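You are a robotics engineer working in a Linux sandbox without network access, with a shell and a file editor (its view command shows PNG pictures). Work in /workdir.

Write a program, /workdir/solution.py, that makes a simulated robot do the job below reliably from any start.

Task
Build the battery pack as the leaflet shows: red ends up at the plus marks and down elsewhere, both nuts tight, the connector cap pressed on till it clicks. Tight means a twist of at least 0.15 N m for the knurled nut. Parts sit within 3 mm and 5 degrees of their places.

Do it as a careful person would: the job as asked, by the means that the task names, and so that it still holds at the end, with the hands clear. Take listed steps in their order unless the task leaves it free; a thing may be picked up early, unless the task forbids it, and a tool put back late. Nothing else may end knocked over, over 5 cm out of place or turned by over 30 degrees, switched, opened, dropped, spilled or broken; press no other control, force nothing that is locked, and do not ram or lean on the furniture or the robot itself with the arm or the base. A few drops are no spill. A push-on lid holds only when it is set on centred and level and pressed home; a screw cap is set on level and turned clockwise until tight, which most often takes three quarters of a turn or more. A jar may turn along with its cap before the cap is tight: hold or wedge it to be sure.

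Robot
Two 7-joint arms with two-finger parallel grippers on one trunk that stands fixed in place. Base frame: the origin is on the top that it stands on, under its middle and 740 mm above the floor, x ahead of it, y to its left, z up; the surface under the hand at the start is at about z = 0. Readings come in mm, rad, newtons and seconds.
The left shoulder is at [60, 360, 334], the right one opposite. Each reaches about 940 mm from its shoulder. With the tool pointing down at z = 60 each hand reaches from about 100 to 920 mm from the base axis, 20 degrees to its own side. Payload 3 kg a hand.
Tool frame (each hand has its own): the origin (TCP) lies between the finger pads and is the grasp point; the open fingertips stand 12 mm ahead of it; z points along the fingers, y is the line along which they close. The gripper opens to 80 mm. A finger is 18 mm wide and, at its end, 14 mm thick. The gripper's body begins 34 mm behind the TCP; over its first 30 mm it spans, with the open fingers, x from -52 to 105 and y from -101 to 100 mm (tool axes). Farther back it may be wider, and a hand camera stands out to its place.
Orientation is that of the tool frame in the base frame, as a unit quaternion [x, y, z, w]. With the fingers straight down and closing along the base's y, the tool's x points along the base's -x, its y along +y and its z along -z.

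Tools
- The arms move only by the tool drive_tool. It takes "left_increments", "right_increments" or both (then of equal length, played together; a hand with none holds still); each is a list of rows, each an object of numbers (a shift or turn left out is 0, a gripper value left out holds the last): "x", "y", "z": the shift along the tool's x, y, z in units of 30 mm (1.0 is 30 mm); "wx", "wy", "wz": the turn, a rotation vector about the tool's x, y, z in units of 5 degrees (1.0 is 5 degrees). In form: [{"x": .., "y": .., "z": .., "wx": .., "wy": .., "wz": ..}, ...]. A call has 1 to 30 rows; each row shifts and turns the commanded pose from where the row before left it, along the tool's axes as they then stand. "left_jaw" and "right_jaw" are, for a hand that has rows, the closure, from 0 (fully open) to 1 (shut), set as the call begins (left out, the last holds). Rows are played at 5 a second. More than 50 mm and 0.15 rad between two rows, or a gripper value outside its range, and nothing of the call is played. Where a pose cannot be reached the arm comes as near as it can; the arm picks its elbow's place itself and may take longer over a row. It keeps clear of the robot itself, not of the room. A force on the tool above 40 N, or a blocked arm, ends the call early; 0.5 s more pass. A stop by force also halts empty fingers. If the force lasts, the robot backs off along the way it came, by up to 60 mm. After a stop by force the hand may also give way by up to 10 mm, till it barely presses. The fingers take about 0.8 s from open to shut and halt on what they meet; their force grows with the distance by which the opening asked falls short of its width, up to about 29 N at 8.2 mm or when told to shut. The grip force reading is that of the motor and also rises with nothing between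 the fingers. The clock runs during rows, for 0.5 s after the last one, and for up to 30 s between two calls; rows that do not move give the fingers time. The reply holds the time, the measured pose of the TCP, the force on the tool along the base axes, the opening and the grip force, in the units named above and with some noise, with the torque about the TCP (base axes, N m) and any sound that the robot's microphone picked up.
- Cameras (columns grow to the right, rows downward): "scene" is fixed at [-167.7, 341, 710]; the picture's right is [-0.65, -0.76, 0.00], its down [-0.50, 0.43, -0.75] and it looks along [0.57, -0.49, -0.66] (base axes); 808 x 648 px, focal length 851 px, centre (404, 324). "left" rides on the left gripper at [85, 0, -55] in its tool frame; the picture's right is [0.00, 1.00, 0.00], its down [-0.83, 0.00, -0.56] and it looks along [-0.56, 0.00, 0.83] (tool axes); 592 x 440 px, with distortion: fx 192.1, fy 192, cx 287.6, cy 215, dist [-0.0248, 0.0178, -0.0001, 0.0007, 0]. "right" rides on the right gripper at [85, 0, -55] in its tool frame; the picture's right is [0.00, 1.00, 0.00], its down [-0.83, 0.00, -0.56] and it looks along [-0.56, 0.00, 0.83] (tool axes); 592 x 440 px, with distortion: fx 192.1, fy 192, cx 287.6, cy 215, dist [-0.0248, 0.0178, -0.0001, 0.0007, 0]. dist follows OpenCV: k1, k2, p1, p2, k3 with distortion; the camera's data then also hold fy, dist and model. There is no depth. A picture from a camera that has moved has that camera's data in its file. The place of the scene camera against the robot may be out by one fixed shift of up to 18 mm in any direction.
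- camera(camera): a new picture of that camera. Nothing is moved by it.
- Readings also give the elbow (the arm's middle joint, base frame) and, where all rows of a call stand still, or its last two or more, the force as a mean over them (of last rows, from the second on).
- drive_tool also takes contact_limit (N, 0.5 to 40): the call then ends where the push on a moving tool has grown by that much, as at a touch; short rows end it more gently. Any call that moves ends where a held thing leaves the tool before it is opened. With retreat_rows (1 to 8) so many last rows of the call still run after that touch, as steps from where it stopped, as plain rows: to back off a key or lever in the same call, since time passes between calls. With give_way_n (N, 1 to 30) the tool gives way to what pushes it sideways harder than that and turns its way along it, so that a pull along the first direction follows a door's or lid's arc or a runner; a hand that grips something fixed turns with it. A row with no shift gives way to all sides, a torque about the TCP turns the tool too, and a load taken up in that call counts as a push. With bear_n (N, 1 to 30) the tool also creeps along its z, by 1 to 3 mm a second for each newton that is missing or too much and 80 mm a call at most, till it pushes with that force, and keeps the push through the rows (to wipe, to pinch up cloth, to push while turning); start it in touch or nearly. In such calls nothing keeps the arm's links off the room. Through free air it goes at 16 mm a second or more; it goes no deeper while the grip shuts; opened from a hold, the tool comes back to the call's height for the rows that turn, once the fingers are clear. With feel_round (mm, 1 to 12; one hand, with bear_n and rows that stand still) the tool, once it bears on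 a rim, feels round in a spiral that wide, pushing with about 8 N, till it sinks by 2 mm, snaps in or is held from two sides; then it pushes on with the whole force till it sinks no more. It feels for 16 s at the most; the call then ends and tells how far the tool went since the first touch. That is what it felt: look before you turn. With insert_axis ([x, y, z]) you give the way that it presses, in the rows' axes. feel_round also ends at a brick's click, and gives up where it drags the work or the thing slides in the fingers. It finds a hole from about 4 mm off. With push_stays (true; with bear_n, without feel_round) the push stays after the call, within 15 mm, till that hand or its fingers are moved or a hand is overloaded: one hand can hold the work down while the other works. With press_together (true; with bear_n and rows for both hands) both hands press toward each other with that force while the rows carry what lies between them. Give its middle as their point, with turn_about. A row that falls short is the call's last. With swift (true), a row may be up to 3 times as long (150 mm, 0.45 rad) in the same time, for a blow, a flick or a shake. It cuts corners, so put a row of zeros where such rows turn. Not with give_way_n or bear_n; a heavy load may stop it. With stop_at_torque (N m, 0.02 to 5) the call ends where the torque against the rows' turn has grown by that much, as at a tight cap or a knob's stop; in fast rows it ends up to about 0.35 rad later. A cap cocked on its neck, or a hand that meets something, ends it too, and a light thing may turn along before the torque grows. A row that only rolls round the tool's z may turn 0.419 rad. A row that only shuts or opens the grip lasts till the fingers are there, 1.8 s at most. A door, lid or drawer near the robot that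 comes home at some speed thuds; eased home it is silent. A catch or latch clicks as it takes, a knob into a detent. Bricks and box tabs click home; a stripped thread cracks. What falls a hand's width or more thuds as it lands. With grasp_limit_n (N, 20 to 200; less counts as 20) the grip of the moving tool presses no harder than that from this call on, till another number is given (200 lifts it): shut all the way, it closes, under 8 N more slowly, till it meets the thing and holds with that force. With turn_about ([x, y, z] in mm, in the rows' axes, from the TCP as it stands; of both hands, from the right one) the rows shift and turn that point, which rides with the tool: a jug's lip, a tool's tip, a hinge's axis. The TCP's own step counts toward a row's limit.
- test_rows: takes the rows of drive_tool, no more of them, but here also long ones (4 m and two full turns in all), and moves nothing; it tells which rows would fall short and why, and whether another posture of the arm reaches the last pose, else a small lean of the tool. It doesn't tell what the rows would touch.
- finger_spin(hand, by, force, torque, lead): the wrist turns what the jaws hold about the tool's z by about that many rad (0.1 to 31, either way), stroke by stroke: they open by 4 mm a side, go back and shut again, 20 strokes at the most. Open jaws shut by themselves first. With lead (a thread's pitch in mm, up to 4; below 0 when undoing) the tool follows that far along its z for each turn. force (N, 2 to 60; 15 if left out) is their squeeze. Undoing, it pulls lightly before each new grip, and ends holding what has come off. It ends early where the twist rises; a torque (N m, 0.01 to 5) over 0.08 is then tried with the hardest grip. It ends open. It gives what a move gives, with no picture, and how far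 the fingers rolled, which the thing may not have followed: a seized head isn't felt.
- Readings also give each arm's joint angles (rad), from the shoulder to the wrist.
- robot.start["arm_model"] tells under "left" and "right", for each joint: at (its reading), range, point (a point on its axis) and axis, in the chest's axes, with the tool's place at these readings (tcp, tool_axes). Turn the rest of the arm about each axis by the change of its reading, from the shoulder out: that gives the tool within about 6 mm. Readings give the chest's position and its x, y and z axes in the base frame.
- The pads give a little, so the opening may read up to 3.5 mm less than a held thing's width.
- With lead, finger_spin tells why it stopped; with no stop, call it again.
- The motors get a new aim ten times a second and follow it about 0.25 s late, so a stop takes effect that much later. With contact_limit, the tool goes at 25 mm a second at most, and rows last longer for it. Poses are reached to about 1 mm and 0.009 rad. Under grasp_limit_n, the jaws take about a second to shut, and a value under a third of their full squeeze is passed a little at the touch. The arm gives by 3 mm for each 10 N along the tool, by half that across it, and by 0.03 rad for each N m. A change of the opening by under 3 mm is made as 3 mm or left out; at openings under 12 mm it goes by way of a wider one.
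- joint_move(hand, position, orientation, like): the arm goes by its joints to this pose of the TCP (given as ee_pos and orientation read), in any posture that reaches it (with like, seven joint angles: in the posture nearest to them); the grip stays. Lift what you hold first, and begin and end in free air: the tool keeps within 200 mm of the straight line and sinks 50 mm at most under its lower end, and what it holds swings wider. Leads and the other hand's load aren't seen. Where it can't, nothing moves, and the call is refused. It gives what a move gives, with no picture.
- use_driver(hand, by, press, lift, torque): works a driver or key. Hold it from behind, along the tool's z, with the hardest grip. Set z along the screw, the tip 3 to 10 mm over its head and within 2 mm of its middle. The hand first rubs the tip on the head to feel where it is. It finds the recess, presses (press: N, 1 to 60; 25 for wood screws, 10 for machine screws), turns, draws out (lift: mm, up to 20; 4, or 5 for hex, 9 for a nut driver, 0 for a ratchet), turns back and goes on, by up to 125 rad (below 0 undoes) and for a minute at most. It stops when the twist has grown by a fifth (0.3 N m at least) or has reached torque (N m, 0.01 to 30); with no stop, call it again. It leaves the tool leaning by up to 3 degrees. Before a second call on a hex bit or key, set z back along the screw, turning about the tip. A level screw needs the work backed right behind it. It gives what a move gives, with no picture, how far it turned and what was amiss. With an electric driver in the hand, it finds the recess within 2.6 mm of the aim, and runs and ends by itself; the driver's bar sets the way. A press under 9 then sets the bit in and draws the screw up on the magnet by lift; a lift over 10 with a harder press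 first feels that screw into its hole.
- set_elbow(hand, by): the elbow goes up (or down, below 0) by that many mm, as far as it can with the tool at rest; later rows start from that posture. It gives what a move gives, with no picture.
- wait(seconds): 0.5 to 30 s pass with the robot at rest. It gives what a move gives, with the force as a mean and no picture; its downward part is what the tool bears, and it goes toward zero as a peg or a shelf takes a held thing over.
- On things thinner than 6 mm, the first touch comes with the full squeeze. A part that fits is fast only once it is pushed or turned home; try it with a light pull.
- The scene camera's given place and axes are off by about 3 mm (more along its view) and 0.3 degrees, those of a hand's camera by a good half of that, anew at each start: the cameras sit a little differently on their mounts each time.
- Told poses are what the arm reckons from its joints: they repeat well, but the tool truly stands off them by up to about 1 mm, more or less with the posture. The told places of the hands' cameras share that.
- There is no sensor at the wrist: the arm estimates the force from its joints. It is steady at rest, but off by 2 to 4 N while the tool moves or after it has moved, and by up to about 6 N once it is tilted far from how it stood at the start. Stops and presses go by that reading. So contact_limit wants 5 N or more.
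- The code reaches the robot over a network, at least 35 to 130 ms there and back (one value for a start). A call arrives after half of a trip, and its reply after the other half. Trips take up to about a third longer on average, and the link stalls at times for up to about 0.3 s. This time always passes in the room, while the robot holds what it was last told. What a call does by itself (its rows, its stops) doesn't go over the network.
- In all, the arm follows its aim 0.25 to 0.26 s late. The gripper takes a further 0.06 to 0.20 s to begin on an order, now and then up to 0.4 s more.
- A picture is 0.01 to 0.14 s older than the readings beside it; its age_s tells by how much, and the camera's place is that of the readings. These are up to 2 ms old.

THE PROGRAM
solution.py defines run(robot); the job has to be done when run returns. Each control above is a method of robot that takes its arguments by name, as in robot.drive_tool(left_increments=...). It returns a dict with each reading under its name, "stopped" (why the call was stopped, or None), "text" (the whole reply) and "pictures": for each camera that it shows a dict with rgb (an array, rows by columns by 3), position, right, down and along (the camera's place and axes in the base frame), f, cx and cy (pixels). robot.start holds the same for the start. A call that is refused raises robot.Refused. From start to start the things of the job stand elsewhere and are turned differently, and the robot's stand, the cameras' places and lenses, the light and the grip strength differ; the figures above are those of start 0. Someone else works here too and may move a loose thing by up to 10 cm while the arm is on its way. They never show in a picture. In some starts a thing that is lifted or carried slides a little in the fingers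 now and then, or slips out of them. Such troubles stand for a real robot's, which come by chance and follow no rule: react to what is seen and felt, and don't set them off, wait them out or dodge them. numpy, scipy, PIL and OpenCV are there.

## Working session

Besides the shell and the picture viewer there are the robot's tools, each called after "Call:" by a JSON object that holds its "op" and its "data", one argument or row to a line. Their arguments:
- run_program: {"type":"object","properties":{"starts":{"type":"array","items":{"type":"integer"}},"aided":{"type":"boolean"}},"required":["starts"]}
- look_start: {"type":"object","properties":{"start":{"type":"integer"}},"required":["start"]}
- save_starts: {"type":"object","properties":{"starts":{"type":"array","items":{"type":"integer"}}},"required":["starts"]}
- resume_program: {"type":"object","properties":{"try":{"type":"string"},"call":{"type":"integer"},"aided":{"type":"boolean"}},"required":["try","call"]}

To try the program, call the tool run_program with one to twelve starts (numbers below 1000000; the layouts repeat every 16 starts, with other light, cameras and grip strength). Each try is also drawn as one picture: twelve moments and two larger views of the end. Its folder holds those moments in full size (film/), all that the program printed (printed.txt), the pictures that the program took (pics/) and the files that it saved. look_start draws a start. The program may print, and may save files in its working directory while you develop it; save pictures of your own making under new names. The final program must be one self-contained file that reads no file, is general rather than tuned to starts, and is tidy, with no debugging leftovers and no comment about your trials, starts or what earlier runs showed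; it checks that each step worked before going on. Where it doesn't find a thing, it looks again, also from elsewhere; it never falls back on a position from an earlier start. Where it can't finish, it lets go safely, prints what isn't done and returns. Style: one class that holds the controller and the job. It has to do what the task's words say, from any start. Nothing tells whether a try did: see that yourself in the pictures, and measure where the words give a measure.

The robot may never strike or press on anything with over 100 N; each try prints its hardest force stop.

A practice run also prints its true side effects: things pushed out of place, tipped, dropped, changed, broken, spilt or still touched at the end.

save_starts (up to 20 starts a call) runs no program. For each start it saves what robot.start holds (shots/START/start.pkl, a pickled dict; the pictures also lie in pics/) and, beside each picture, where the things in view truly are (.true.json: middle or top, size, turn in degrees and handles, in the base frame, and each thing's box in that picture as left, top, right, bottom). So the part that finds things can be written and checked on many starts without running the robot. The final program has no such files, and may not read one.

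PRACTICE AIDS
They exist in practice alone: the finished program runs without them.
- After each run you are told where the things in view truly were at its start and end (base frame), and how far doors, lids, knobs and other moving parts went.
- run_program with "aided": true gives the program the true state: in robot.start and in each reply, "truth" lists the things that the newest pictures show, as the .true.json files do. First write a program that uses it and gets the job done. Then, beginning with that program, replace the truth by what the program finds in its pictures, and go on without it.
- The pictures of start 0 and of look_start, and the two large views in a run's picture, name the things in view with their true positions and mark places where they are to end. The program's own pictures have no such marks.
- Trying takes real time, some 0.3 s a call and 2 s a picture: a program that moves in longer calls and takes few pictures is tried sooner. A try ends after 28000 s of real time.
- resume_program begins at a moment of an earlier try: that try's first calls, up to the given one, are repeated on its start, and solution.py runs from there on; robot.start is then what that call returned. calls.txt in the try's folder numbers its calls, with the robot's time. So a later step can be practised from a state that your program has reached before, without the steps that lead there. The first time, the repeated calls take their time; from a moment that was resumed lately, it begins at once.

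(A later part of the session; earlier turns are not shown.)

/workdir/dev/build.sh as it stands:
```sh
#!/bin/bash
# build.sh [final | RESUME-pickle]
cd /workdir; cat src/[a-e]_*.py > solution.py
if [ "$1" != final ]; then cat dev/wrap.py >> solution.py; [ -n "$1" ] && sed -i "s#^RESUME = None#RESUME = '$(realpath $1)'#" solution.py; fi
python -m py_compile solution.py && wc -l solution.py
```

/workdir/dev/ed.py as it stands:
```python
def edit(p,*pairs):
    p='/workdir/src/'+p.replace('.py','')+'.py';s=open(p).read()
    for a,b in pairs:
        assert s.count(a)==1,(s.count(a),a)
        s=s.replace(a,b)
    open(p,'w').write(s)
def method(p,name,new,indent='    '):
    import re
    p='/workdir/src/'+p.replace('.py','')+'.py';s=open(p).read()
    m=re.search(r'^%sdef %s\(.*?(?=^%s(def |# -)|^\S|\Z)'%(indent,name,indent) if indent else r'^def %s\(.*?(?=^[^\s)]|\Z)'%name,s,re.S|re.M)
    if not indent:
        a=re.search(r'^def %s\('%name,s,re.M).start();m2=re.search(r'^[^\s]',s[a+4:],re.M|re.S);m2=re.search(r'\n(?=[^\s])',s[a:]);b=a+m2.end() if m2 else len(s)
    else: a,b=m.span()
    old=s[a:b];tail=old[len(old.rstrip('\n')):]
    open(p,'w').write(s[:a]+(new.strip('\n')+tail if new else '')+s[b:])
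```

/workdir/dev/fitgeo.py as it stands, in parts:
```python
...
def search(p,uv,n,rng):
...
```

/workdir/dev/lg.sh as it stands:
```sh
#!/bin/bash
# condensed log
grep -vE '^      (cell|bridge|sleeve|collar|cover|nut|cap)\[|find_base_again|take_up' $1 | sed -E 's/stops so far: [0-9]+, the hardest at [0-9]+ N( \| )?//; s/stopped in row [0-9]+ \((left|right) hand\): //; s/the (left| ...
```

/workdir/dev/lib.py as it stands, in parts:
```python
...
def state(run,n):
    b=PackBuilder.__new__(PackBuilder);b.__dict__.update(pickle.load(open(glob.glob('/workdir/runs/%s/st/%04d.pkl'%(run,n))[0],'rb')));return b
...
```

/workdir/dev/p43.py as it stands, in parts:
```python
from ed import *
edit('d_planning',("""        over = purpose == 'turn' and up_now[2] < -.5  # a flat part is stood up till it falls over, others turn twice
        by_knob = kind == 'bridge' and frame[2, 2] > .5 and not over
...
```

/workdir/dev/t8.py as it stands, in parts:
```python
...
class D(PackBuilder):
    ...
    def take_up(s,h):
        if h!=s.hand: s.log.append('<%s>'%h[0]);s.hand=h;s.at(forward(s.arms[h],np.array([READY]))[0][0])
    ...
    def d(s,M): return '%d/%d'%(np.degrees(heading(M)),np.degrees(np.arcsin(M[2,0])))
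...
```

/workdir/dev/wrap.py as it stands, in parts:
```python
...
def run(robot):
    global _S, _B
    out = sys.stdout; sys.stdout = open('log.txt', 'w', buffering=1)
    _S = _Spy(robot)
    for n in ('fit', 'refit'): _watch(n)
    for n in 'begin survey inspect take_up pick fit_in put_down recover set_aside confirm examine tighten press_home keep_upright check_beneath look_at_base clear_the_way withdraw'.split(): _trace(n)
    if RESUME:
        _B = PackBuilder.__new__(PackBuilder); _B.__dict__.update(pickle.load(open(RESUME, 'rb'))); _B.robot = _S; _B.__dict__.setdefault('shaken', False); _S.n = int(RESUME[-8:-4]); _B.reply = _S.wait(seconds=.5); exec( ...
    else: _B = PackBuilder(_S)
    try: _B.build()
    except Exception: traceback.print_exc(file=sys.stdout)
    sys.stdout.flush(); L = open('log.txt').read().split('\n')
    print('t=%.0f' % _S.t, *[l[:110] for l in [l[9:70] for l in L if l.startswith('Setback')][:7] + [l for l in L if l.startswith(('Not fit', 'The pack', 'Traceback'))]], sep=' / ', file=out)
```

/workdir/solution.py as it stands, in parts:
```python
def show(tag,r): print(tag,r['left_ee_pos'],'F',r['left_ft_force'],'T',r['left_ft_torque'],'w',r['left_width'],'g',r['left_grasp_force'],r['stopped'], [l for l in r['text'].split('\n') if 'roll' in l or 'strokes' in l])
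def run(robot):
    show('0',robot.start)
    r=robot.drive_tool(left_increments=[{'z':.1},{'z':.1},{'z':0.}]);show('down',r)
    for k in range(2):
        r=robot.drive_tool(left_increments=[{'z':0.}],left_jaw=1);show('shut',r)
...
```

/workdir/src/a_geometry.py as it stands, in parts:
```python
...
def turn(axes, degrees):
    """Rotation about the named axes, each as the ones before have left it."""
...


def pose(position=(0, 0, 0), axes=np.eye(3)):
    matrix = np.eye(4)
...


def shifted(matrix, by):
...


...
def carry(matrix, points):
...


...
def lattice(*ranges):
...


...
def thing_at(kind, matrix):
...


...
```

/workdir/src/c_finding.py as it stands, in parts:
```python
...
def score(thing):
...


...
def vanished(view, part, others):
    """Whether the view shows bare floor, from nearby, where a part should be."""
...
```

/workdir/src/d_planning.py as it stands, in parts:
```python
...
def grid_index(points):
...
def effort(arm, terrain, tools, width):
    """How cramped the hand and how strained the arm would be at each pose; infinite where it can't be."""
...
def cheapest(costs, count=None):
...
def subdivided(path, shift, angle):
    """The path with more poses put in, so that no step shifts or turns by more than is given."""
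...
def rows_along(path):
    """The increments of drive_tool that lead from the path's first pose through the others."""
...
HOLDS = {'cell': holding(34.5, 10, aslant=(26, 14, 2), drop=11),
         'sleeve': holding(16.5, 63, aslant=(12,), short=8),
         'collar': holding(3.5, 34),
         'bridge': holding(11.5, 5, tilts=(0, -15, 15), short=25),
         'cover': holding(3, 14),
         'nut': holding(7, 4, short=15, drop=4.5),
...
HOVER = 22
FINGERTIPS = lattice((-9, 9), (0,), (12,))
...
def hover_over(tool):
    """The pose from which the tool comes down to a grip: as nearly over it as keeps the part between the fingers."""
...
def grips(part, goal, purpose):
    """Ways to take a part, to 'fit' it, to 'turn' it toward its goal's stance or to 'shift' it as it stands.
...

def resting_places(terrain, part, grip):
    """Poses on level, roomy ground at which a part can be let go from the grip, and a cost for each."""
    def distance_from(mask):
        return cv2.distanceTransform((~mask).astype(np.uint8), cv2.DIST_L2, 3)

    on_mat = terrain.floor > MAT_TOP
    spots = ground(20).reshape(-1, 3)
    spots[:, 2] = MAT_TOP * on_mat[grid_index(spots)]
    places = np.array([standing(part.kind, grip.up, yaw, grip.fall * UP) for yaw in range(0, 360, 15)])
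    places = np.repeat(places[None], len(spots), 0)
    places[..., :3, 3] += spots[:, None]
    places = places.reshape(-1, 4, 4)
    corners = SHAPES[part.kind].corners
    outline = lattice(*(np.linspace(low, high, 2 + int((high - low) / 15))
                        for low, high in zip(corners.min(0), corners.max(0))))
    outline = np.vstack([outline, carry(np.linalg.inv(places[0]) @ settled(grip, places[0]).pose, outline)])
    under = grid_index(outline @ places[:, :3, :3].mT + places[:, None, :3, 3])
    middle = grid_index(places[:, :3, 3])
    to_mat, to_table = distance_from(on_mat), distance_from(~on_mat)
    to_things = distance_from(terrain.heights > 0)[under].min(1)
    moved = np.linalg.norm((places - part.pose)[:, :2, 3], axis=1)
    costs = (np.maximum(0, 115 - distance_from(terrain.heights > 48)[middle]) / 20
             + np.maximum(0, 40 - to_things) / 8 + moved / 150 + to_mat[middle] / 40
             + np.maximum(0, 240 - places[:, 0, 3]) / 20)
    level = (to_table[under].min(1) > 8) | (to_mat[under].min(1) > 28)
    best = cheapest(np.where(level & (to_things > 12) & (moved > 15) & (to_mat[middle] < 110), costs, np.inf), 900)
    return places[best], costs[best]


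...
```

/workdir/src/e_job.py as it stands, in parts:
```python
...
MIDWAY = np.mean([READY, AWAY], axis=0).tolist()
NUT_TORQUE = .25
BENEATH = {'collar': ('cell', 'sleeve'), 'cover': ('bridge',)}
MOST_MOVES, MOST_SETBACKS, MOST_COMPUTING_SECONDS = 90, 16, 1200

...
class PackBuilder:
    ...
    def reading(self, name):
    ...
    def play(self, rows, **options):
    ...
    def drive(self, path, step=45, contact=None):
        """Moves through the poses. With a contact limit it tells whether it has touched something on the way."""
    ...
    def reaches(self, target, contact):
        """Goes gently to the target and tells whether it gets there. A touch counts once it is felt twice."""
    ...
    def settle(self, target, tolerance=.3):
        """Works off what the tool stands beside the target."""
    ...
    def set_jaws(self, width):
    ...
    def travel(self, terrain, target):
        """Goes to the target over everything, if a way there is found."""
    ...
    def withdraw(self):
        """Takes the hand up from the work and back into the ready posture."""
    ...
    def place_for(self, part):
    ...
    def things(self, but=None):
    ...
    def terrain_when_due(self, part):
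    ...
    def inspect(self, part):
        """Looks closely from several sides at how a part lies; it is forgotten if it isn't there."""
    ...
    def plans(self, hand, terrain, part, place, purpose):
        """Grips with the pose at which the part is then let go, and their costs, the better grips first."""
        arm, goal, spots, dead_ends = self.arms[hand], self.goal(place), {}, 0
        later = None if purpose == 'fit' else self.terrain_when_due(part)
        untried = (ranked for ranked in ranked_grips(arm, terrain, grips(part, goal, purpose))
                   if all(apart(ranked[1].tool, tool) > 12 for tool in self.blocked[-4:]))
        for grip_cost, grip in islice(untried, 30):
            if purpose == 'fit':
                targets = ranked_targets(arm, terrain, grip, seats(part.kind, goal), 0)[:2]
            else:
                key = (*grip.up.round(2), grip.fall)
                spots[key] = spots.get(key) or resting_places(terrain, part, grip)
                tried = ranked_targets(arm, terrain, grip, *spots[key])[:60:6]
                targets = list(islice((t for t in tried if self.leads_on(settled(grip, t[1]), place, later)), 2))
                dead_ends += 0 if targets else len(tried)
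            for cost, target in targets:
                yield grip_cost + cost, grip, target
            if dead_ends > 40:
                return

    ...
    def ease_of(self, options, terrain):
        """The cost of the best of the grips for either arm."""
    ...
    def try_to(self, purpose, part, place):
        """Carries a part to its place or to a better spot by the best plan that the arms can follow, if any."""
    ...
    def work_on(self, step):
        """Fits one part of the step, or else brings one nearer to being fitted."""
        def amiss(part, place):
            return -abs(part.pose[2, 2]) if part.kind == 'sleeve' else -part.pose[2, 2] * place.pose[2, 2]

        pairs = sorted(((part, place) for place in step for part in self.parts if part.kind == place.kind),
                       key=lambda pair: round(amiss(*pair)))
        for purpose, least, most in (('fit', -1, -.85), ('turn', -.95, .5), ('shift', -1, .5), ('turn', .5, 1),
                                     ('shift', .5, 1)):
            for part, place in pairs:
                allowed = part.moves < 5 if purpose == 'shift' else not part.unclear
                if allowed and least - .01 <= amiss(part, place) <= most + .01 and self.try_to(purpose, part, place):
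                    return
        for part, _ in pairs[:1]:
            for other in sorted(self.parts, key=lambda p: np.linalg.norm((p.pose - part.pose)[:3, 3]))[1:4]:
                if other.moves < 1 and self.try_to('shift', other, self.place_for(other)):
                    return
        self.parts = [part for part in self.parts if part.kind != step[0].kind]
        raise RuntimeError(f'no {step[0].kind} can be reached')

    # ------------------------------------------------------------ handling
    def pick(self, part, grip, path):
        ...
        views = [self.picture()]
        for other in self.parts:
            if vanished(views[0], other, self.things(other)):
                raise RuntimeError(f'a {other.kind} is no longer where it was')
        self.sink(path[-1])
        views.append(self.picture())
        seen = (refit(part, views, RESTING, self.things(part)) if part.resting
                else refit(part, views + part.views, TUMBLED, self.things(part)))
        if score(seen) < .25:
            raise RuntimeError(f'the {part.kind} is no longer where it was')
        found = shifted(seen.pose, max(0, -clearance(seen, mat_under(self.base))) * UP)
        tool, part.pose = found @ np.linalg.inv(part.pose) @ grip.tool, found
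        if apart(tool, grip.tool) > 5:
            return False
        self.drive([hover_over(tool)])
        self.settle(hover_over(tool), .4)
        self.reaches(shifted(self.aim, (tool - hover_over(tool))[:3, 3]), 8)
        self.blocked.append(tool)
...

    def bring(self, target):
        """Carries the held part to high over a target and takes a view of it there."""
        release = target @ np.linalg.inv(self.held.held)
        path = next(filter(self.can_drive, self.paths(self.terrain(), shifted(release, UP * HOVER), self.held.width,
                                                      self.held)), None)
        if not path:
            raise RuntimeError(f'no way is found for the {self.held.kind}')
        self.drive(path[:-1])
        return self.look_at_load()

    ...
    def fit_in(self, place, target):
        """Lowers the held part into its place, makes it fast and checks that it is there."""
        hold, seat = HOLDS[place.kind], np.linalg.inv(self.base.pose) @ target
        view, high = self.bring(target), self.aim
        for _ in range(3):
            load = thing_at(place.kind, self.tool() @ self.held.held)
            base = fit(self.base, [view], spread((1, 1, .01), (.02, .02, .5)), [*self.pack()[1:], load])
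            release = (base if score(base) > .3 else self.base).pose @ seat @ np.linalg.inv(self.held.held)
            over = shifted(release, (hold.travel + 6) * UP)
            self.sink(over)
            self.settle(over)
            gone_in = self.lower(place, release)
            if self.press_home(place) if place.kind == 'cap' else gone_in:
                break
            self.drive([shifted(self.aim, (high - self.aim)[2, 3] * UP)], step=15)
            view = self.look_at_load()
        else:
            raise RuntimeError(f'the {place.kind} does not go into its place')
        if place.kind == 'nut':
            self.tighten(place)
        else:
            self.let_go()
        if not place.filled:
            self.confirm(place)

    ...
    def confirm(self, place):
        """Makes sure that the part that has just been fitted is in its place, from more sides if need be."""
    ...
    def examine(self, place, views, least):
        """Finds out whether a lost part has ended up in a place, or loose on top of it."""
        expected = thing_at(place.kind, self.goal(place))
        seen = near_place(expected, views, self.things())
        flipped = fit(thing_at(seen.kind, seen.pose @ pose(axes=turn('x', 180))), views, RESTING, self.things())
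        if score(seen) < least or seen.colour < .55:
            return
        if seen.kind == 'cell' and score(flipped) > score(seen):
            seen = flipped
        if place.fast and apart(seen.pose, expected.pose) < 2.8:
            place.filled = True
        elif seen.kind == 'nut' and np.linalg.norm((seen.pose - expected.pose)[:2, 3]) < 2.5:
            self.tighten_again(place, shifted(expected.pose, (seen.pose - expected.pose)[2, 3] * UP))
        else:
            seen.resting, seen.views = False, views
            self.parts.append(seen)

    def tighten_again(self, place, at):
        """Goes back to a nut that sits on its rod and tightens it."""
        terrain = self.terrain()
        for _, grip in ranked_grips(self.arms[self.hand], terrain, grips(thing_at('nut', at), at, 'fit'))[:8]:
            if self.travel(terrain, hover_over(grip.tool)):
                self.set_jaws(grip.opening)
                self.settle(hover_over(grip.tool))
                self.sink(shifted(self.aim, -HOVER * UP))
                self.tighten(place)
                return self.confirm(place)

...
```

```bash
cd /workdir/dev; python - <<'E'
from ed import *
s=open('/workdir/src/d_planning.py').read()
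s+='''

def drags(terrain, part):
    """Shifts over free and level ground for a low part, the shortest first. What can roll goes along its axis."""
    model, axis = SHAPES[part.kind], part.pose[:3, 2]
    skin = carry(part.pose, np.vstack([solid.skin for solid in model.solids]))
    if not part.resting or np.ptp(skin[:, 2]) > 25:
        return []
    ways = [axis, -axis] if part.kind in ROUND and abs(axis[2]) < .5 else turn('z', lattice(range(0, 360, 45)))[:, 0]
    level, found = terrain.floor[grid_index(part.pose[:3, 3])], []
    for length, way in product((25, 50, 80), ways):
        passed = skin + np.arange(10, length + 1, 5)[:, None, None] * way
        under = grid_index(passed)
        if (terrain.floor[under] == level).all() and (terrain.heights[under] < passed[..., 2] + 1).all():
            found.append(length * way)
    return found


def touches(part):
    """Poses of the tool, all round and leaning, at which the shut fingertips rest on the middle of a part's top."""
    top = part.pose[:3, 3] * [1, 1, 0] + carry(part.pose, SHAPES[part.kind].corners)[:, 2].max() * UP
    table = lattice(range(0, 360, 15), range(-30, 31, 15))
    return np.array([pose(top - axes @ (-9 * np.sign(tilt), 0, 12), axes)
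                     for axes, tilt in zip(turn('zy', table) @ DOWN, table[:, 1])])
'''
open('/workdir/src/d_planning.py','w').write(s)
edit('d_planning',("def resting_places(terrain, part, grip):\n    \"\"\"Poses on level, roomy ground at which a part can be let go from the grip, and a cost for each.\"\"\"",
"def resting_places(terrain, part, grip, least=15):\n    \"\"\"Poses on level, roomy ground, at least so far off, at which a gripped part can be let go, and their costs.\"\"\""),
("(moved > 15)","(moved > least)"))
edit('e_job',("""        later = None if purpose == 'fit' else self.terrain_when_due(part)
""","""        later = None if purpose == 'fit' else self.terrain_when_due(part)
        least = 15 + 50 * min(part.moves, 2) * (purpose == 'shift')
"""),("spots.get(key) or resting_places(terrain, part, grip)","spots.get(key) or resting_places(terrain, part, grip, least)"),
("""        for part, _ in pairs[:1]:
            for other in sorted(self.parts, key=lambda p: np.linalg.norm((p.pose - part.pose)[:3, 3]))[1:4]:
                if other.moves < 1 and self.try_to('shift', other, self.place_for(other)):
                    return
        self.parts = [part for part in self.parts if part.kind != step[0].kind]
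        raise RuntimeError(f'no {step[0].kind} can be reached')
""","""        if not any(self.make_room(part) for part in self.parts if part.kind == step[0].kind):
            self.parts = [part for part in self.parts if part.kind != step[0].kind]
            raise RuntimeError(f'no {step[0].kind} can be reached')

    def make_room(self, part):
        \"\"\"Drags a part that can't be gripped to where it can, or else moves a neighbour. Tells whether it has.\"\"\"
        def ease(by):
            return self.ease_of(grips(thing_at(part.kind, shifted(part.pose, by)), goal, 'shift'), terrain)

        goal, terrain = self.goal(self.place_for(part)), self.terrain(self.things(part))
        if part.moves < 5 and ease(0 * UP) > 6:
            if any(ease(by) < 6 and self.drag(terrain, part, by) for by in drags(terrain, part)):
                return True
        neighbours = sorted(self.parts, key=lambda other: np.linalg.norm((other.pose - part.pose)[:3, 3]))[1:4]
        return any(self.try_to('shift', other, self.place_for(other)) for other in neighbours if other.moves < 1)
"""),
("""    def bring(self, target):
""","""    def drag(self, terrain, part, by):
        \"\"\"Presses lightly on a part with the shut fingers and draws it along. Tells whether an arm could.\"\"\"
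        tools = touches(part)
        for hand in sorted(HANDS, key=lambda hand: hand != self.hand):
            costs = sum(effort(self.arms[hand], terrain, shifted(tools, share * by), 0) for share in (0, .5, 1))
            for tool in tools[cheapest(costs, 3)]:
                self.take_up(hand)
                self.withdraw()
                self.set_jaws(0)
                if self.travel(self.terrain(), shifted(tool, HOVER * UP)):
                    self.settle(shifted(tool, HOVER * UP), .6)
                    self.reaches(shifted(self.aim, -(HOVER + 5) * UP), 5)
                    self.play(rows_along(subdivided([self.aim, shifted(self.aim, by)], 3, 1)), bear_n=5)
                    self.aim = self.tool()
                    self.withdraw()
                    self.set_jaws(80)
                    part.pose, part.moves = shifted(part.pose, by), part.moves + 1
                    part.views = []
                    self.inspect(part)
                    return True
        return False

    def bring(self, target):
"""),
("        if score(seen) < .25:\n","        if score(seen) < .25 or vanished(views[-1], seen, self.things(part)):\n"),
("""            self.tighten_again(place, shifted(expected.pose, (seen.pose - expected.pose)[2, 3] * UP))""",
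"""            self.tighten_again(place, (seen.pose - expected.pose)[2, 3])"""),
("""    def tighten_again(self, place, at):
        \"\"\"Goes back to a nut that sits on its rod and tightens it.\"\"\"
        terrain = self.terrain()
""","""    def tighten_again(self, place, height):
        \"\"\"Goes back to a nut that sits on its rod, so high over its seat, and tightens it.\"\"\"
        terrain, at = self.terrain(), shifted(self.goal(place), height * UP)
"""),
("""                self.tighten(place)
                return self.confirm(place)""","""                self.tighten(place, seated=height < 1.5)
                return self.confirm(place)"""),
("NUT_TORQUE = .25\n","NUT_TORQUE, LEAST_NUT_TORQUE = .25, .19\n"))
method('e_job','tighten','''
    def tighten(self, place, seated=False):
        """Spins the nut down until it is tight, and lifts the fingers off.

        The twist is only felt where it rises within one call, so the first calls end short of the seat. A nut that
        is seated already shows no rise: it is tight once the hardest grip has been turned on it.
        """
        self.held, level = None, self.goal(place)[2, 3] + HOLDS['nut'].along
        for by, force in ((14.5, 15), (6, 60)) if seated else ((14.5, 15), (14.5, 15), (31, 15), (31, 15)):
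            self.reply = self.robot.finger_spin(hand=self.hand, by=by, force=force, lead=.8, torque=NUT_TORQUE)
            self.aim, stopped = self.tool(), self.reply['stopped'] or ''
            twist = re.search(r'at about ([\\d.]+) N m', stopped)
            place.fast = ('torque asked' in stopped or bool(twist and float(twist[1]) >= LEAST_NUT_TORQUE)
                          or (force == 60 and not stopped))
            if place.fast or 'nothing' in stopped or self.aim[2, 3] > level + 6:
                break
        if self.reading('width') < 25:
            self.set_jaws(32)
        self.drive([hover_over(self.aim)], step=12)
        if not place.fast:
            raise RuntimeError('the nut has not become tight')
''')
E
sed -i 's/check_beneath look_at_base/check_beneath drag make_room look_at_base/' wrap.py
cat > t40.py <<'E'
exec(open('t8.py').read().split('for s in map')[0])
s=state('035_start39',490);b=D(R);b.log=[]
b.base,b.leaflet,b.parts,b.clutter,b.steps=s.base,s.leaflet,s.parts,s.clutter,s.steps;b.take_up('left')
for p in b.parts:
    T=b.terrain(b.things(p));t=time.time();d=drags(T,p);print(p.kind,p.pose[:3,3],len(d))
    if p.kind!='cell':continue
    for by in d:
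        tools=touches(p);c=sum(effort(b.arms['left'],T,shifted(tools,k*by),0) for k in (0,.5,1));i=cheapest(c,3)
        print('  ',by,b.ease_of(grips(thing_at(p.kind,shifted(p.pose,by)),b.goal(b.place_for(p)),'shift'),T),c[i],[b.d(x) for x in tools[i]],[carry(x,FINGERTIPS)[:,2] for x in tools[i]],time.time()-t)
E
OMP_NUM_THREADS=1 timeout 500 python t40.py
```

```text
bridge [ 229.2  -301.77   21.51] 0
sleeve [ 233.11 -126.69   28.3 ] 0
sleeve [226.12 -75.69  28.3 ] 0
nut [227.07  70.45  21.  ] 0
nut [192.24 -46.66   7.  ] 15
cap [ 440.31 -139.21   21.5 ] 0
collar [ 499.81 -398.91   10.  ] 20
bridge [ 239.99 -199.77   21.5 ] 0
cover [ 419.99 -260.24   17.  ] 0
cell [495.28 -49.35   9.  ] 1
   [ -8.94 -23.35   0.  ] inf [1.42 1.65 1.85] ['180/29', '-15/-14', '165/30'] [array([18.01, 27.01]), array([22.67, 18.01]), array([18.01, 27.01])] 0.6431155204772949
cell [ 500.95 -109.68    9.  ] 3
   [ -2.75 -24.85  -0.  ] 2.1026194756798455 [0.33 0.73 1.01] ['180/29', '-165/30', '165/30'] [array([18., 27.]), array([18., 27.]), array([18., 27.])] 0.6673657894134521
   [ -5.5 -49.7  -0. ] 0.6540756398402947 [0.32 0.72 0.98] ['180/29', '-165/30', '165/30'] [array([18., 27.]), array([18., 27.]), array([18., 27.])] 1.3420493602752686
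   [ -8.8  -79.51  -0.  ] 0.6515987645694672 [0.31 0.61 0.71] ['180/29', '0/-14', '-165/30'] [array([18., 27.]), array([22.66, 18.  ]), array([18., 27.])] 2.0771737098693848
```

```bash
cd /workdir/dev; python - <<'E'
from ed import *
edit('d_planning',("if (terrain.floor[under] == level).all() and (terrain.heights[under] < passed[..., 2] + 1).all():","if np.abs(terrain.floor[under] - level).max() < 3 and (terrain.heights[under] < passed[..., 2] + 1).all():"))
E
OMP_NUM_THREADS=1 timeout 500 python t40.py | grep -v "^  "; cd ..; awk 'length>120 {print FILENAME": "FNR": "length}' src/*.py; dev/build.sh runs/035_start39/st/0333.pkl; sed -i 's/^HOOK = .*/HOOK = "globals().__setitem__(\\"MOST_MOVES\\", 9)"/' solution.py; grep -n "^HOOK" solution.py
```

```text
bridge [ 229.2  -301.77   21.51] 9
sleeve [ 233.11 -126.69   28.3 ] 0
sleeve [226.12 -75.69  28.3 ] 0
nut [227.07  70.45  21.  ] 11
nut [192.24 -46.66   7.  ] 15
cap [ 440.31 -139.21   21.5 ] 13
collar [ 499.81 -398.91   10.  ] 20
bridge [ 239.99 -199.77   21.5 ] 13
cover [ 419.99 -260.24   17.  ] 9
cell [495.28 -49.35   9.  ] 1
cell [ 500.95 -109.68    9.  ] 3
2082 solution.py
1976:HOOK = "globals().__setitem__(\"MOST_MOVES\", 9)"
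```

Call:
{"op": "resume_program", "data": {
  "try": "runs/035_start39",
  "call": 333
}}

```text
start 39: the program ran to its end; ended at 969 s after 232 calls; force stops 0; side effects: none; picture: runs/037_start39/film.png
truly, at the start (base frame, mm): lithium cell middle [362.0, 178.0, 47.0], turned -90.0 degrees; lithium cell middle [234.0, 109.0, 47.0], turned -77.0 degrees; lithium cell middle [502.0, -78.0, 24.0], turned -48.0 degrees; lithium cell middle [424.0, 132.0, 47.0], turned 120.0 degrees; lithium cell middle [362.0, 86.0, 47.0], turned -170.0 degrees; lithium cell middle [424.0, 86.0, 47.0], turned -100.0 degrees; lithium cell middle [492.0, -179.0, 33.0], turned 174.0 degrees; lithium cell middle [491.0, -140.0, 33.0], turned 17.0 degrees; rod sleeve middle [233.0, -127.0, 29.0], turned 126.0 degrees; contact bridge middle [277.0, -203.0, 22.0], turned -99.0 degrees; rod sleeve middle [226.0, -76.0, 29.0], turned 118.0 degrees; contact bridge middle [229.0, -302.0, 22.0], turned 57.0 degrees; cell collar middle [430.0, -268.0, 24.0], turned -90.0 degrees; pack cover middle [344.0, -272.0, 25.0], turned -90.0 degrees; knurled nut middle [227.0, 70.0, 21.0], turned 90.0 degrees; knurled nut middle [192.0, -47.0, 7.0], turned 71.0 degrees
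truly, at the end (base frame, mm): lithium cell middle [329.0, -104.0, 52.0], turned -29.0 degrees; lithium cell middle [352.0, -36.0, 52.0], turned -137.0 degrees; lithium cell middle [321.0, -279.0, 23.0], turned -93.0 degrees; lithium cell middle [352.0, -105.0, 52.0], turned 135.0 degrees; lithium cell middle [352.0, -58.0, 52.0], turned -170.0 degrees; lithium cell middle [329.0, -58.0, 52.0], turned -113.0 degrees; lithium cell middle [329.0, -36.0, 52.0], turned 99.0 degrees; lithium cell middle [329.0, -81.0, 52.0], turned -165.0 degrees; rod sleeve middle [233.0, -127.0, 29.0], turned 126.0 degrees; contact bridge middle [240.0, -200.0, 22.0], turned -90.0 degrees; rod sleeve middle [226.0, -76.0, 29.0], turned 118.0 degrees; contact bridge middle [229.0, -302.0, 22.0], turned 57.0 degrees; cell collar middle [500.0, -400.0, 10.0], turned -134.0 degrees; pack cover middle [420.0, -260.0, 17.0], turned -90.0 degrees; knurled nut middle [227.0, 70.0, 21.0], turned 90.0 degrees; knurled nut middle [192.0, -47.0, 7.0], turned 71.0 degrees
t=969 / Not fitted: cell, sleeve, sleeve, collar, bridge, bridge, cover, nut, nut, cap
```

```bash
cd /workdir; dev/lg.sh runs/037_start39/log.txt | head -90
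```

```text
[334 558s right] make_room cell[495.4 -49.5 9. ] up[1. 0 -0.]
[336 558s right] pick cap[283.1 -116.6 21.5] up[0 0 1.] grip([283.1 -116.6 29.2] 169/15 w21 o37 c3.3) 
 pick.refit cap e0.68 c0.74 s0.55 d[-0.2 -0.8 0. 0. 0. 0.9]
[346 586s right] put_down [440. -140. 21.5]
 held cap s0.18 d[-0.2 0.1 0.2 0 0 0 ]
 drive_ [440.5 -140.2 30.1] F [0.1, -1.3, 2.1] w 22.9 touch
 put_down.refit cap e0.79 c0.80 s0.68 d[0.6 -0.3 0 0. 0. -24.3]
[356 601s right] inspect cap[440.6 -140.3 21.5] up[0. 0 1.]
[362 612s right] make_room cell[495.4 -49.5 9. ] up[1. 0 -0.]
[364 612s right] pick collar[429.8 -267.6 24. ] up[0 0. 1.] grip([429.8 -267.6 29.2] 89/15 w52 o64 c0.3) 
 pick.refit collar e0.67 c0.97 s0.65 d[-0.4 -0.2 0 0 0. 0. ]
[375 646s right] put_down [500. -400. 10.]
 held collar s0.35 d[0.2 0.1 0.2 -0.4 -0.9 -0.2]
 drive_ [500. -400. 15.7] F [1.0, -2.2, 1.7] w 51.3 touch
 put_down.refit collar e0.68 c0.93 s0.64 d[-0.7 0.4 0. 0 0. 0.6]
[384 660s right] make_room cell[495.4 -49.5 9. ] up[1. 0 -0.]
[384 660s right] withdraw
[393 686s left] pick bridge[277. -202.7 21.5] up[0 0 1.] grip([277. -202.7 33. ] -98/0 w13 o25 c0.0) 
 pick.refit bridge e0.71 c0.92 s0.67 d[0. 0 0. 0 0. -0.1]
[403 702s left] put_down [240. -200. 21.5]
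 held bridge s0.53 d[0. -0.2 0.2 0. 0 0 ]
 drive_ [239.8 -199.2 32.2] F [1.1, 0.4, 1.3] w 13.0 touch
 put_down.refit bridge e0.73 c0.89 s0.68 d[-0.2 0.4 0. 0 0. -0.1]
[411 714s left] make_room cell[495.4 -49.5 9. ] up[1. 0 -0.]
[413 714s left] pick cover[344. -271.8 25.1] up[0 0. 1.] grip([344. -271.8 35.4] -90/0 w52 o64 c0.0) 
 pick.refit cover e0.65 c0.71 s0.52 d[0.4 0.2 0 0. 0 0.1]
[422 741s left] put_down [420. -260. 17.]
 held cover s0.50 d[-0.2 0.2 -0.2 0.3 -0.4 0 ]
 drive_ [419.8 -259.7 27.5] F [0.6, 1.5, 3.7] w 50.8 touch
 put_down.refit cover e0.63 c0.75 s0.52 d[0.1 0.6 0. 0 0. 0. ]
[430 752s left] make_room cell[495.4 -49.5 9. ] up[1. 0 -0.]
[430 752s left] make_room cell[500.6 -109.7 9. ] up[1. 0 0.]
[430 752s left] drag cell[500.6 -109.7 9. ] up[1. 0 0.] 
[430 752s left] withdraw
 drive_ [503.7 -109.6 32.9] F [2.3, 1.6, -1.9] w 0.0 touch
 drive_ [503.7 -109.4 32.9] F [1.4, 1.1, -1.1] w 0.0 touch
 drive_* [510.7 -135.5 16. ] F [2.8, 2.3, 0.0] w 0.0 
[440 780s left] withdraw
[444 787s left] inspect cell[497.8 -134.6 9. ] up[1. 0 0.]
[452 798s left] pick cell[493.5 -115.2 9. ] up[1. 0 0.] grip([493.5 -115.2 16.2] 163/29 w65 o73 c4.7) 
 pick.refit cell e0.63 c0.96 s0.61 d[-0.4 0. 0 0. 0 -0.2]
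[464 826s left] put_down [320. -280. 23.]
 held cell s0.31 d[0.6 1.5 -2.4 0 0. 0. ]
 drive_ [319.1 -281.5 30.4] F [2.2, -0.1, 1.7] w 65.2 touch
 put_down.refit cell e0.58 c0.95 s0.56 d[0.2 -1.2 0 0. 0. 6.4]
 test: left hand would fall short: row 10, 11 (row 10: the arm would meet the robot's body; short by 10.0 mm and 0.0 rad; no clear posture reaches the last pose from here
 test: left hand would fall short: row 11, 12 (row 11: the arm would meet the robot's body; short by 10.0 mm and 0.0 rad; no clear posture reaches the last pose from here
 test: left hand would fall short: row 12, 13 (row 12: the arm would meet the robot's body; short by 10.0 mm and 0.0 rad; no clear posture reaches the last pose from here
 test: left hand would fall short: row 10, 11 (row 10: the arm would meet the robot's body; short by 10.0 mm and 0.0 rad; no clear posture reaches the last pose from here
 test: left hand would fall short: row 11, 12 (row 11: the arm would meet the robot's body; short by 10.0 mm and 0.0 rad; no clear posture reaches the last pose from here
 test: left hand would fall short: row 12, 13 (row 12: the arm would meet the robot's body; short by 10.0 mm and 0.0 rad; no clear posture reaches the last pose from here
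 test: left hand would fall short: row 12, 13 (row 12: the arm would meet the robot's body; short by 10.0 mm and 0.0 rad; no clear posture reaches the last pose from here
 test: left hand would fall short: row 13, 14 (row 13: the arm would meet the robot's body; short by 10.0 mm and 0.0 rad; no clear posture reaches the last pose from here
 test: left hand would fall short: row 14, 15 (row 14: the arm would meet the robot's body; short by 10.0 mm and 0.0 rad; no clear posture reaches the last pose from here
[487 842s left] pick cell[320.2 -281.2 23. ] up[1. 0 0.] grip([294.4 -284. 30.2] 6/-29 w18 o30 c3.0) 
 pick.refit cell e0.71 c0.95 s0.69 d[0. 0.8 0. 0 0. 1.5]
[501 869s left] put_down [300. -280. 46.5]
 held cell s0.45 d[-0.2 0. 0. 0 0 0. ]
 drive_ [308.4 -277.9 72.1] F [3.2, -4.2, 3.7] w 17.1 touch
 put_down.refit cell e0.66 c0.74 s0.54 d[0 0. 0 0 0. -0.]
[511 883s left] pick cell[300. -280. 46.5] up[0 0. 1.] grip([300. -280. 81.] 8/0 w18 o30 c0.0) 
 pick.refit cell e0.69 c0.94 s0.66 d[0.1 -0.2 0 0 0 0. ]
[521 898s left] fit_in cell[11.5 -11.5 11.5] [328.6 -81. 62.8]
 held cell s0.76 d[-0.3 0.1 -0.2 0 0. 0 ]
 fit_in.fit base e0.63 c0.91 s0.59 d[0.3 0 0. 0. 0 0.2]
[533 915s left] confirm cell[11.5 -11.5 11.5]
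 judge.fit cell e0.66 c0.95 s0.64 d[-0.8 0.6 0. 0 0. 0. ]
[536 915s left] pick cell[495.4 -49.5 9. ] up[1. 0 -0.] grip([495.4 -49.5 15.2] -4/-14 w65 o79 c2.3) 
 pick.refit cell e0.47 c0.75 s0.39 d[-3.6 1.5 0 0 0. 0.9]
[546 935s left] put_down [320. -280. 23.]
 held cell s0.23 d[-0.6 -0.2 0.2 0. 0 0 ]
 drive_ [321.1 -280.1 28.7] F [1.3, 0.6, 0.4] w 65.5 touch
 put_down.refit cell e0.31 c0.73 s0.25 d[-0.2 0.2 0 0 0. -2.9]
[556 950s left] inspect cell[319.8 -279.8 23. ] up[1. 0 -0.]
[562 962s left] withdraw
Not fitted: cell, sleeve, sleeve, collar, bridge, bridge, cover, nut, nut, cap
```

```bash
cd /workdir/dev; python - <<'E'
from ed import *
edit('e_job',("""        if not any(self.make_room(part) for part in self.parts if part.kind == step[0].kind):
""","""        stuck = [part for part in self.parts if part.kind == step[0].kind]
        if not any(map(self.drag_free, stuck)) and not any(map(self.make_room, stuck)):
"""),
("""                    self.play(rows_along(subdivided([self.aim, shifted(self.aim, by)], 3, 1)), bear_n=5)
                    self.aim = self.tool()
""","""                    self.drive([shifted(self.aim, -1.5 * UP), shifted(self.aim, by - 1.5 * UP)], step=3)
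"""),
("""                    part.pose, part.moves = shifted(part.pose, by), part.moves + 1
                    part.views = []
""","""                    part.pose, part.views, part.moves = shifted(part.pose, by), [], part.moves + 1
"""))
method('e_job','make_room','''
    def drag_free(self, part):
        """Drags a part that can't be gripped to where it can. Tells whether it has."""
        def is_free(by):
            return self.ease_of(grips(thing_at(part.kind, shifted(part.pose, by)), goal, 'shift'), terrain) < 6

        goal, terrain = self.goal(self.place_for(part)), self.terrain(self.things(part))
        return (part.moves < 5 and not is_free(np.zeros(3))
                and any(self.drag(terrain, part, by) for by in filter(is_free, drags(terrain, part))))

    def make_room(self, part):
        """Moves one of a part's nearest neighbours away. Tells whether it has."""
        def distance(other):
            return np.linalg.norm((other.pose - part.pose)[:3, 3]) - SHAPES[other.kind].radius

        return any(self.try_to('shift', other, self.place_for(other)) for other in sorted(self.parts, key=distance)[:4]
                   if other is not part and other.moves < 1 and distance(other) < 120)
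''')
E
cd ..; awk 'length>120 {print FILENAME": "FNR": "length}' src/*.py; dev/build.sh runs/035_start39/st/0333.pkl; sed -i 's/^HOOK = .*/HOOK = "globals().__setitem__(\\"MOST_MOVES\\", 2)"/' solution.py
```

```text
2086 solution.py
```

Call:
{"op": "resume_program", "data": {
  "try": "runs/035_start39",
  "call": 333
}}

```text
start 39: the program ran to its end; ended at 651 s after 45 calls; force stops 0; side effects: none; picture: runs/038_start39/film.png
truly, at the start (base frame, mm): lithium cell middle [362.0, 178.0, 47.0], turned -90.0 degrees; lithium cell middle [234.0, 109.0, 47.0], turned -77.0 degrees; lithium cell middle [502.0, -78.0, 24.0], turned -48.0 degrees; lithium cell middle [424.0, 132.0, 47.0], turned 120.0 degrees; lithium cell middle [362.0, 86.0, 47.0], turned -170.0 degrees; lithium cell middle [424.0, 86.0, 47.0], turned -100.0 degrees; lithium cell middle [492.0, -179.0, 33.0], turned 174.0 degrees; lithium cell middle [491.0, -140.0, 33.0], turned 17.0 degrees; rod sleeve middle [233.0, -127.0, 29.0], turned 126.0 degrees; contact bridge middle [277.0, -203.0, 22.0], turned -99.0 degrees; rod sleeve middle [226.0, -76.0, 29.0], turned 118.0 degrees; contact bridge middle [229.0, -302.0, 22.0], turned 57.0 degrees; cell collar middle [430.0, -268.0, 24.0], turned -90.0 degrees; pack cover middle [344.0, -272.0, 25.0], turned -90.0 degrees; knurled nut middle [227.0, 70.0, 21.0], turned 90.0 degrees; knurled nut middle [192.0, -47.0, 7.0], turned 71.0 degrees
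truly, at the end (base frame, mm): lithium cell middle [329.0, -104.0, 52.0], turned -29.0 degrees; lithium cell middle [352.0, -36.0, 52.0], turned -137.0 degrees; lithium cell middle [493.0, -49.0, 9.0], turned -21.0 degrees; lithium cell middle [352.0, -105.0, 52.0], turned 135.0 degrees; lithium cell middle [352.0, -58.0, 52.0], turned -170.0 degrees; lithium cell middle [329.0, -58.0, 52.0], turned -113.0 degrees; lithium cell middle [329.0, -36.0, 52.0], turned 99.0 degrees; lithium cell middle [481.0, -399.0, 9.0], turned 120.0 degrees; rod sleeve middle [233.0, -127.0, 29.0], turned 126.0 degrees; contact bridge middle [277.0, -203.0, 22.0], turned -99.0 degrees; rod sleeve middle [226.0, -76.0, 29.0], turned 118.0 degrees; contact bridge middle [229.0, -302.0, 22.0], turned 57.0 degrees; cell collar middle [430.0, -268.0, 24.0], turned -90.0 degrees; pack cover middle [344.0, -272.0, 25.0], turned -90.0 degrees; knurled nut middle [227.0, 70.0, 21.0], turned 90.0 degrees; knurled nut middle [192.0, -47.0, 7.0], turned 71.0 degrees
t=651 / Not fitted: cell, cell, sleeve, sleeve, collar, bridge, bridge, cover, nut, nut, cap
```

```bash
cd /workdir; grep -v "take_up" runs/038_start39/log.txt | cut -c1-150 | head -30
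```

```text
[334 558s cpu10 right] drag  cell[ 500.6 -109.7    9. ] up[ 1. -0.  0.] 
[334 558s cpu10 right] withdraw
      drive_ [ 502.9 -109.4   33.1] F [0.7, -1.1, 1.1] w 0.0 stopped in row 7 (right hand): touch
      drive_ [ 503.3 -109.3   33.1] F [-0.3, -1.2, 0.6] w 0.0 stopped in row 2 (right hand): touch
[343 582s cpu10 right] withdraw
[347 589s cpu10 right] inspect cell[ 497.8 -134.6    9. ] up[ 1. -0.  0.]
      cell[ 496.3 -132.9    9. ] up[ 1. -0. -0.] rest s0.48
[355 599s cpu19 right] pick cell[ 496.3 -132.9    9. ] up[ 1. -0. -0.] grip([ 496.3 -132.9   15.7] -6/-19 w65 o77 c0.5) 
      drive_ [ 494.7 -131.8   37.9] F [0.1, -0.6, 1.7] w 76.6 
    pick.refit cell e0.63 c0.90 s0.59 d[-0.   0.3  0.  -0.   0.  -0. ]
      drive_ [ 496.1 -132.5   16.2] F [0.8, -0.3, 1.5] w 76.6 
[366 626s cpu20 right] put_down [ 480. -400.    9.]
    held cell s0.52 d[ 0.   0.1  0.3 -0.   0.  -0. ]
      drive_ [ 479.6 -399.9   24.9] F [-0.2, -0.5, 0.7] w 64.4 
      drive_ [ 480.3 -399.6   15.9] F [0.0, -1.7, 0.6] w 64.4 stopped in row 7 (right hand): touch
    put_down.refit cell e0.60 c0.89 s0.55 d[ 1.1  0.6  0.  -0.   0.  -0.2]
[375 644s cpu20 right] withdraw
Not fitted: cell, cell, sleeve, sleeve, collar, bridge, bridge, cover, nut, nut, cap
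```

```bash
cd /workdir; dev/build.sh runs/035_start38/st/1008.pkl; sed -i "s/^HOOK = .*/HOOK = \"_B.parts=[p for p in _B.parts if p.kind!='nut']; _upset()\"/" solution.py
```

```text
2086 solution.py
```

Call:
{"op": "resume_program", "data": {
  "try": "runs/035_start38",
  "call": 1039
}}

```text
start 38: the program ran to its end; ended at 2077 s after 90 calls; force stops 0; side effects: none; picture: runs/039_start38/film.png
truly, at the start (base frame, mm): lithium cell middle [362.0, 178.0, 47.0], turned -90.0 degrees; lithium cell middle [177.0, 67.0, 9.0], turned -76.0 degrees; lithium cell middle [438.0, -65.0, 47.0], turned -50.0 degrees; lithium cell middle [424.0, 132.0, 47.0], turned 120.0 degrees; lithium cell middle [362.0, 86.0, 47.0], turned -170.0 degrees; lithium cell middle [424.0, 86.0, 47.0], turned -100.0 degrees; lithium cell middle [503.0, 55.0, 9.0], turned -90.0 degrees; lithium cell middle [464.0, 148.0, 47.0], turned -35.0 degrees; rod sleeve middle [405.0, 229.0, 15.0], turned -35.0 degrees; contact bridge middle [189.0, -260.0, 15.0], turned 96.0 degrees; rod sleeve middle [275.0, 199.0, 29.0], turned -173.0 degrees; contact bridge middle [220.0, -88.0, 22.0], turned 99.0 degrees; cell collar middle [444.0, -203.0, 24.0], turned -85.0 degrees; pack cover middle [344.0, -272.0, 25.0], turned -90.0 degrees; knurled nut middle [265.0, 43.0, 21.0], turned -73.0 degrees; knurled nut middle [197.0, 14.0, 7.0], turned -12.0 degrees
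truly, at the end (base frame, mm): contact bridge middle [340.0, -93.0, 92.0], turned -1.0 degrees; contact bridge middle [340.0, -48.0, 92.0], turned 89.0 degrees; cell collar middle [340.0, -70.0, 80.0], turned -91.0 degrees; pack cover middle [340.0, -70.0, 93.0], turned -91.0 degrees; knurled nut middle [339.0, -130.0, 103.0], turned -96.0 degrees; knurled nut middle [340.0, -10.0, 103.0], turned -87.0 degrees; connector cap middle [339.0, -158.0, 39.0], turned -91.0 degrees; orange crew t-shirt middle [98.0, -650.0, 30.0], its own corners (two of the hem, then the upper outer ends) [[21.0, -629.0, 2.0], [87.0, -679.0, 5.0], [86.0, -736.0, 1.0], [43.0, -561.0, 1.0]], the middle of its top edge [197.0, -675.0, 9.0], 18% lying open; cell holder middle [340.0, -84.0, 60.0], turned -90.0 degrees; folded orange t-shirt middle [90.0, -1073.0, 31.0], turned -89.0 degrees; battery kit board middle [340.0, -70.0, 13.0], turned -90.0 degrees; folded orange t-shirt middle [98.0, -1068.0, 10.0], turned -91.0 degrees; battery kit leaflet middle [606.0, -191.0, 133.0], turned -91.0 degrees
t=2077 / The pack is built.
```

```bash
cd /workdir; dev/lg.sh runs/039_start38/log.txt | head -40
```

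```text
[1009 1856s left] recover
[1009 1856s left] withdraw
[1026 1886s left] keep_upright 
[1026 1886s left] examine nut[60. 0. 62.5] 0.45
 near_place nut s0.73 e0.76 d[-0.1 -0.3 -0.1 0 1.1 0. ]
[1033 1899s left] tighten nut[60. 0. 62.5]
 finger [339.7 -129.5 114.6] F [-3.0, -1.2, 3.2] w 30.4 fingers rolled: 14.504 | strokes: 6
 finger [339.3 -129.7 115.3] F [-1.4, -0.7, 0.6] w 31.0 fingers rolled: 6.004 | strokes: 4
[1036 1997s left] confirm nut[60. 0. 62.5]
 judge.fit nut e0.76 c0.91 s0.71 d[0. -0.4 0 0 0. 0. ]
[1037 1997s left] survey 
 base [340.1 -69.7 40.5 0. 0. -90.4] missing {} clutter 51927
 test: left hand would fall short: row 2, 3 (row 2: the arm is stretched; short by 48.0 mm and 0.803 rad; another posture of the arm reaches the last pose)
[1065 2017s left] pick cap[274.5 -191. 21.5] up[0. 0. 1.] grip([274.5 -191. 30.3] 160/34 w21 o33 c1.6) 
 pick.refit cap e0.79 c0.76 s0.66 d[-0.6 0.1 0 0 0. 0.3]
[1079 2052s left] fit_in cap[88. 0. -1.5] [339.6 -157.7 38.9]
 held cap s0.56 d[0 -0.2 0.1 0 0. 0 ]
 fit_in.fit base e0.62 c0.62 s0.45 d[0. 0.2 0 0. 0. -0.1]
 drive_ [339.6 -157.8 48.9] F [-0.3, -0.7, 2.2] w 20.8 touch
[1088 2066s left] press_home cap[88. 0. -1.5]
 drive_ [339.7 -157.8 47.9] F [-1.7, 4.0, 11.2] w 20.8 heard: snap
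[1095 2073s left] withdraw
The pack is built.
```

```bash
cd /workdir; sed -i 's/MOST_COMPUTING_SECONDS = 90, 16, 1200/MOST_COMPUTING_SECONDS = 90, 16, 2400/' src/e_job.py; dev/build.sh; grep -n "^RESUME\|^HOOK\|^DROPS" solution.py
```

```text
2086 solution.py
1977:RESUME = None
1979:DROPS = 0
1980:HOOK = ''
```

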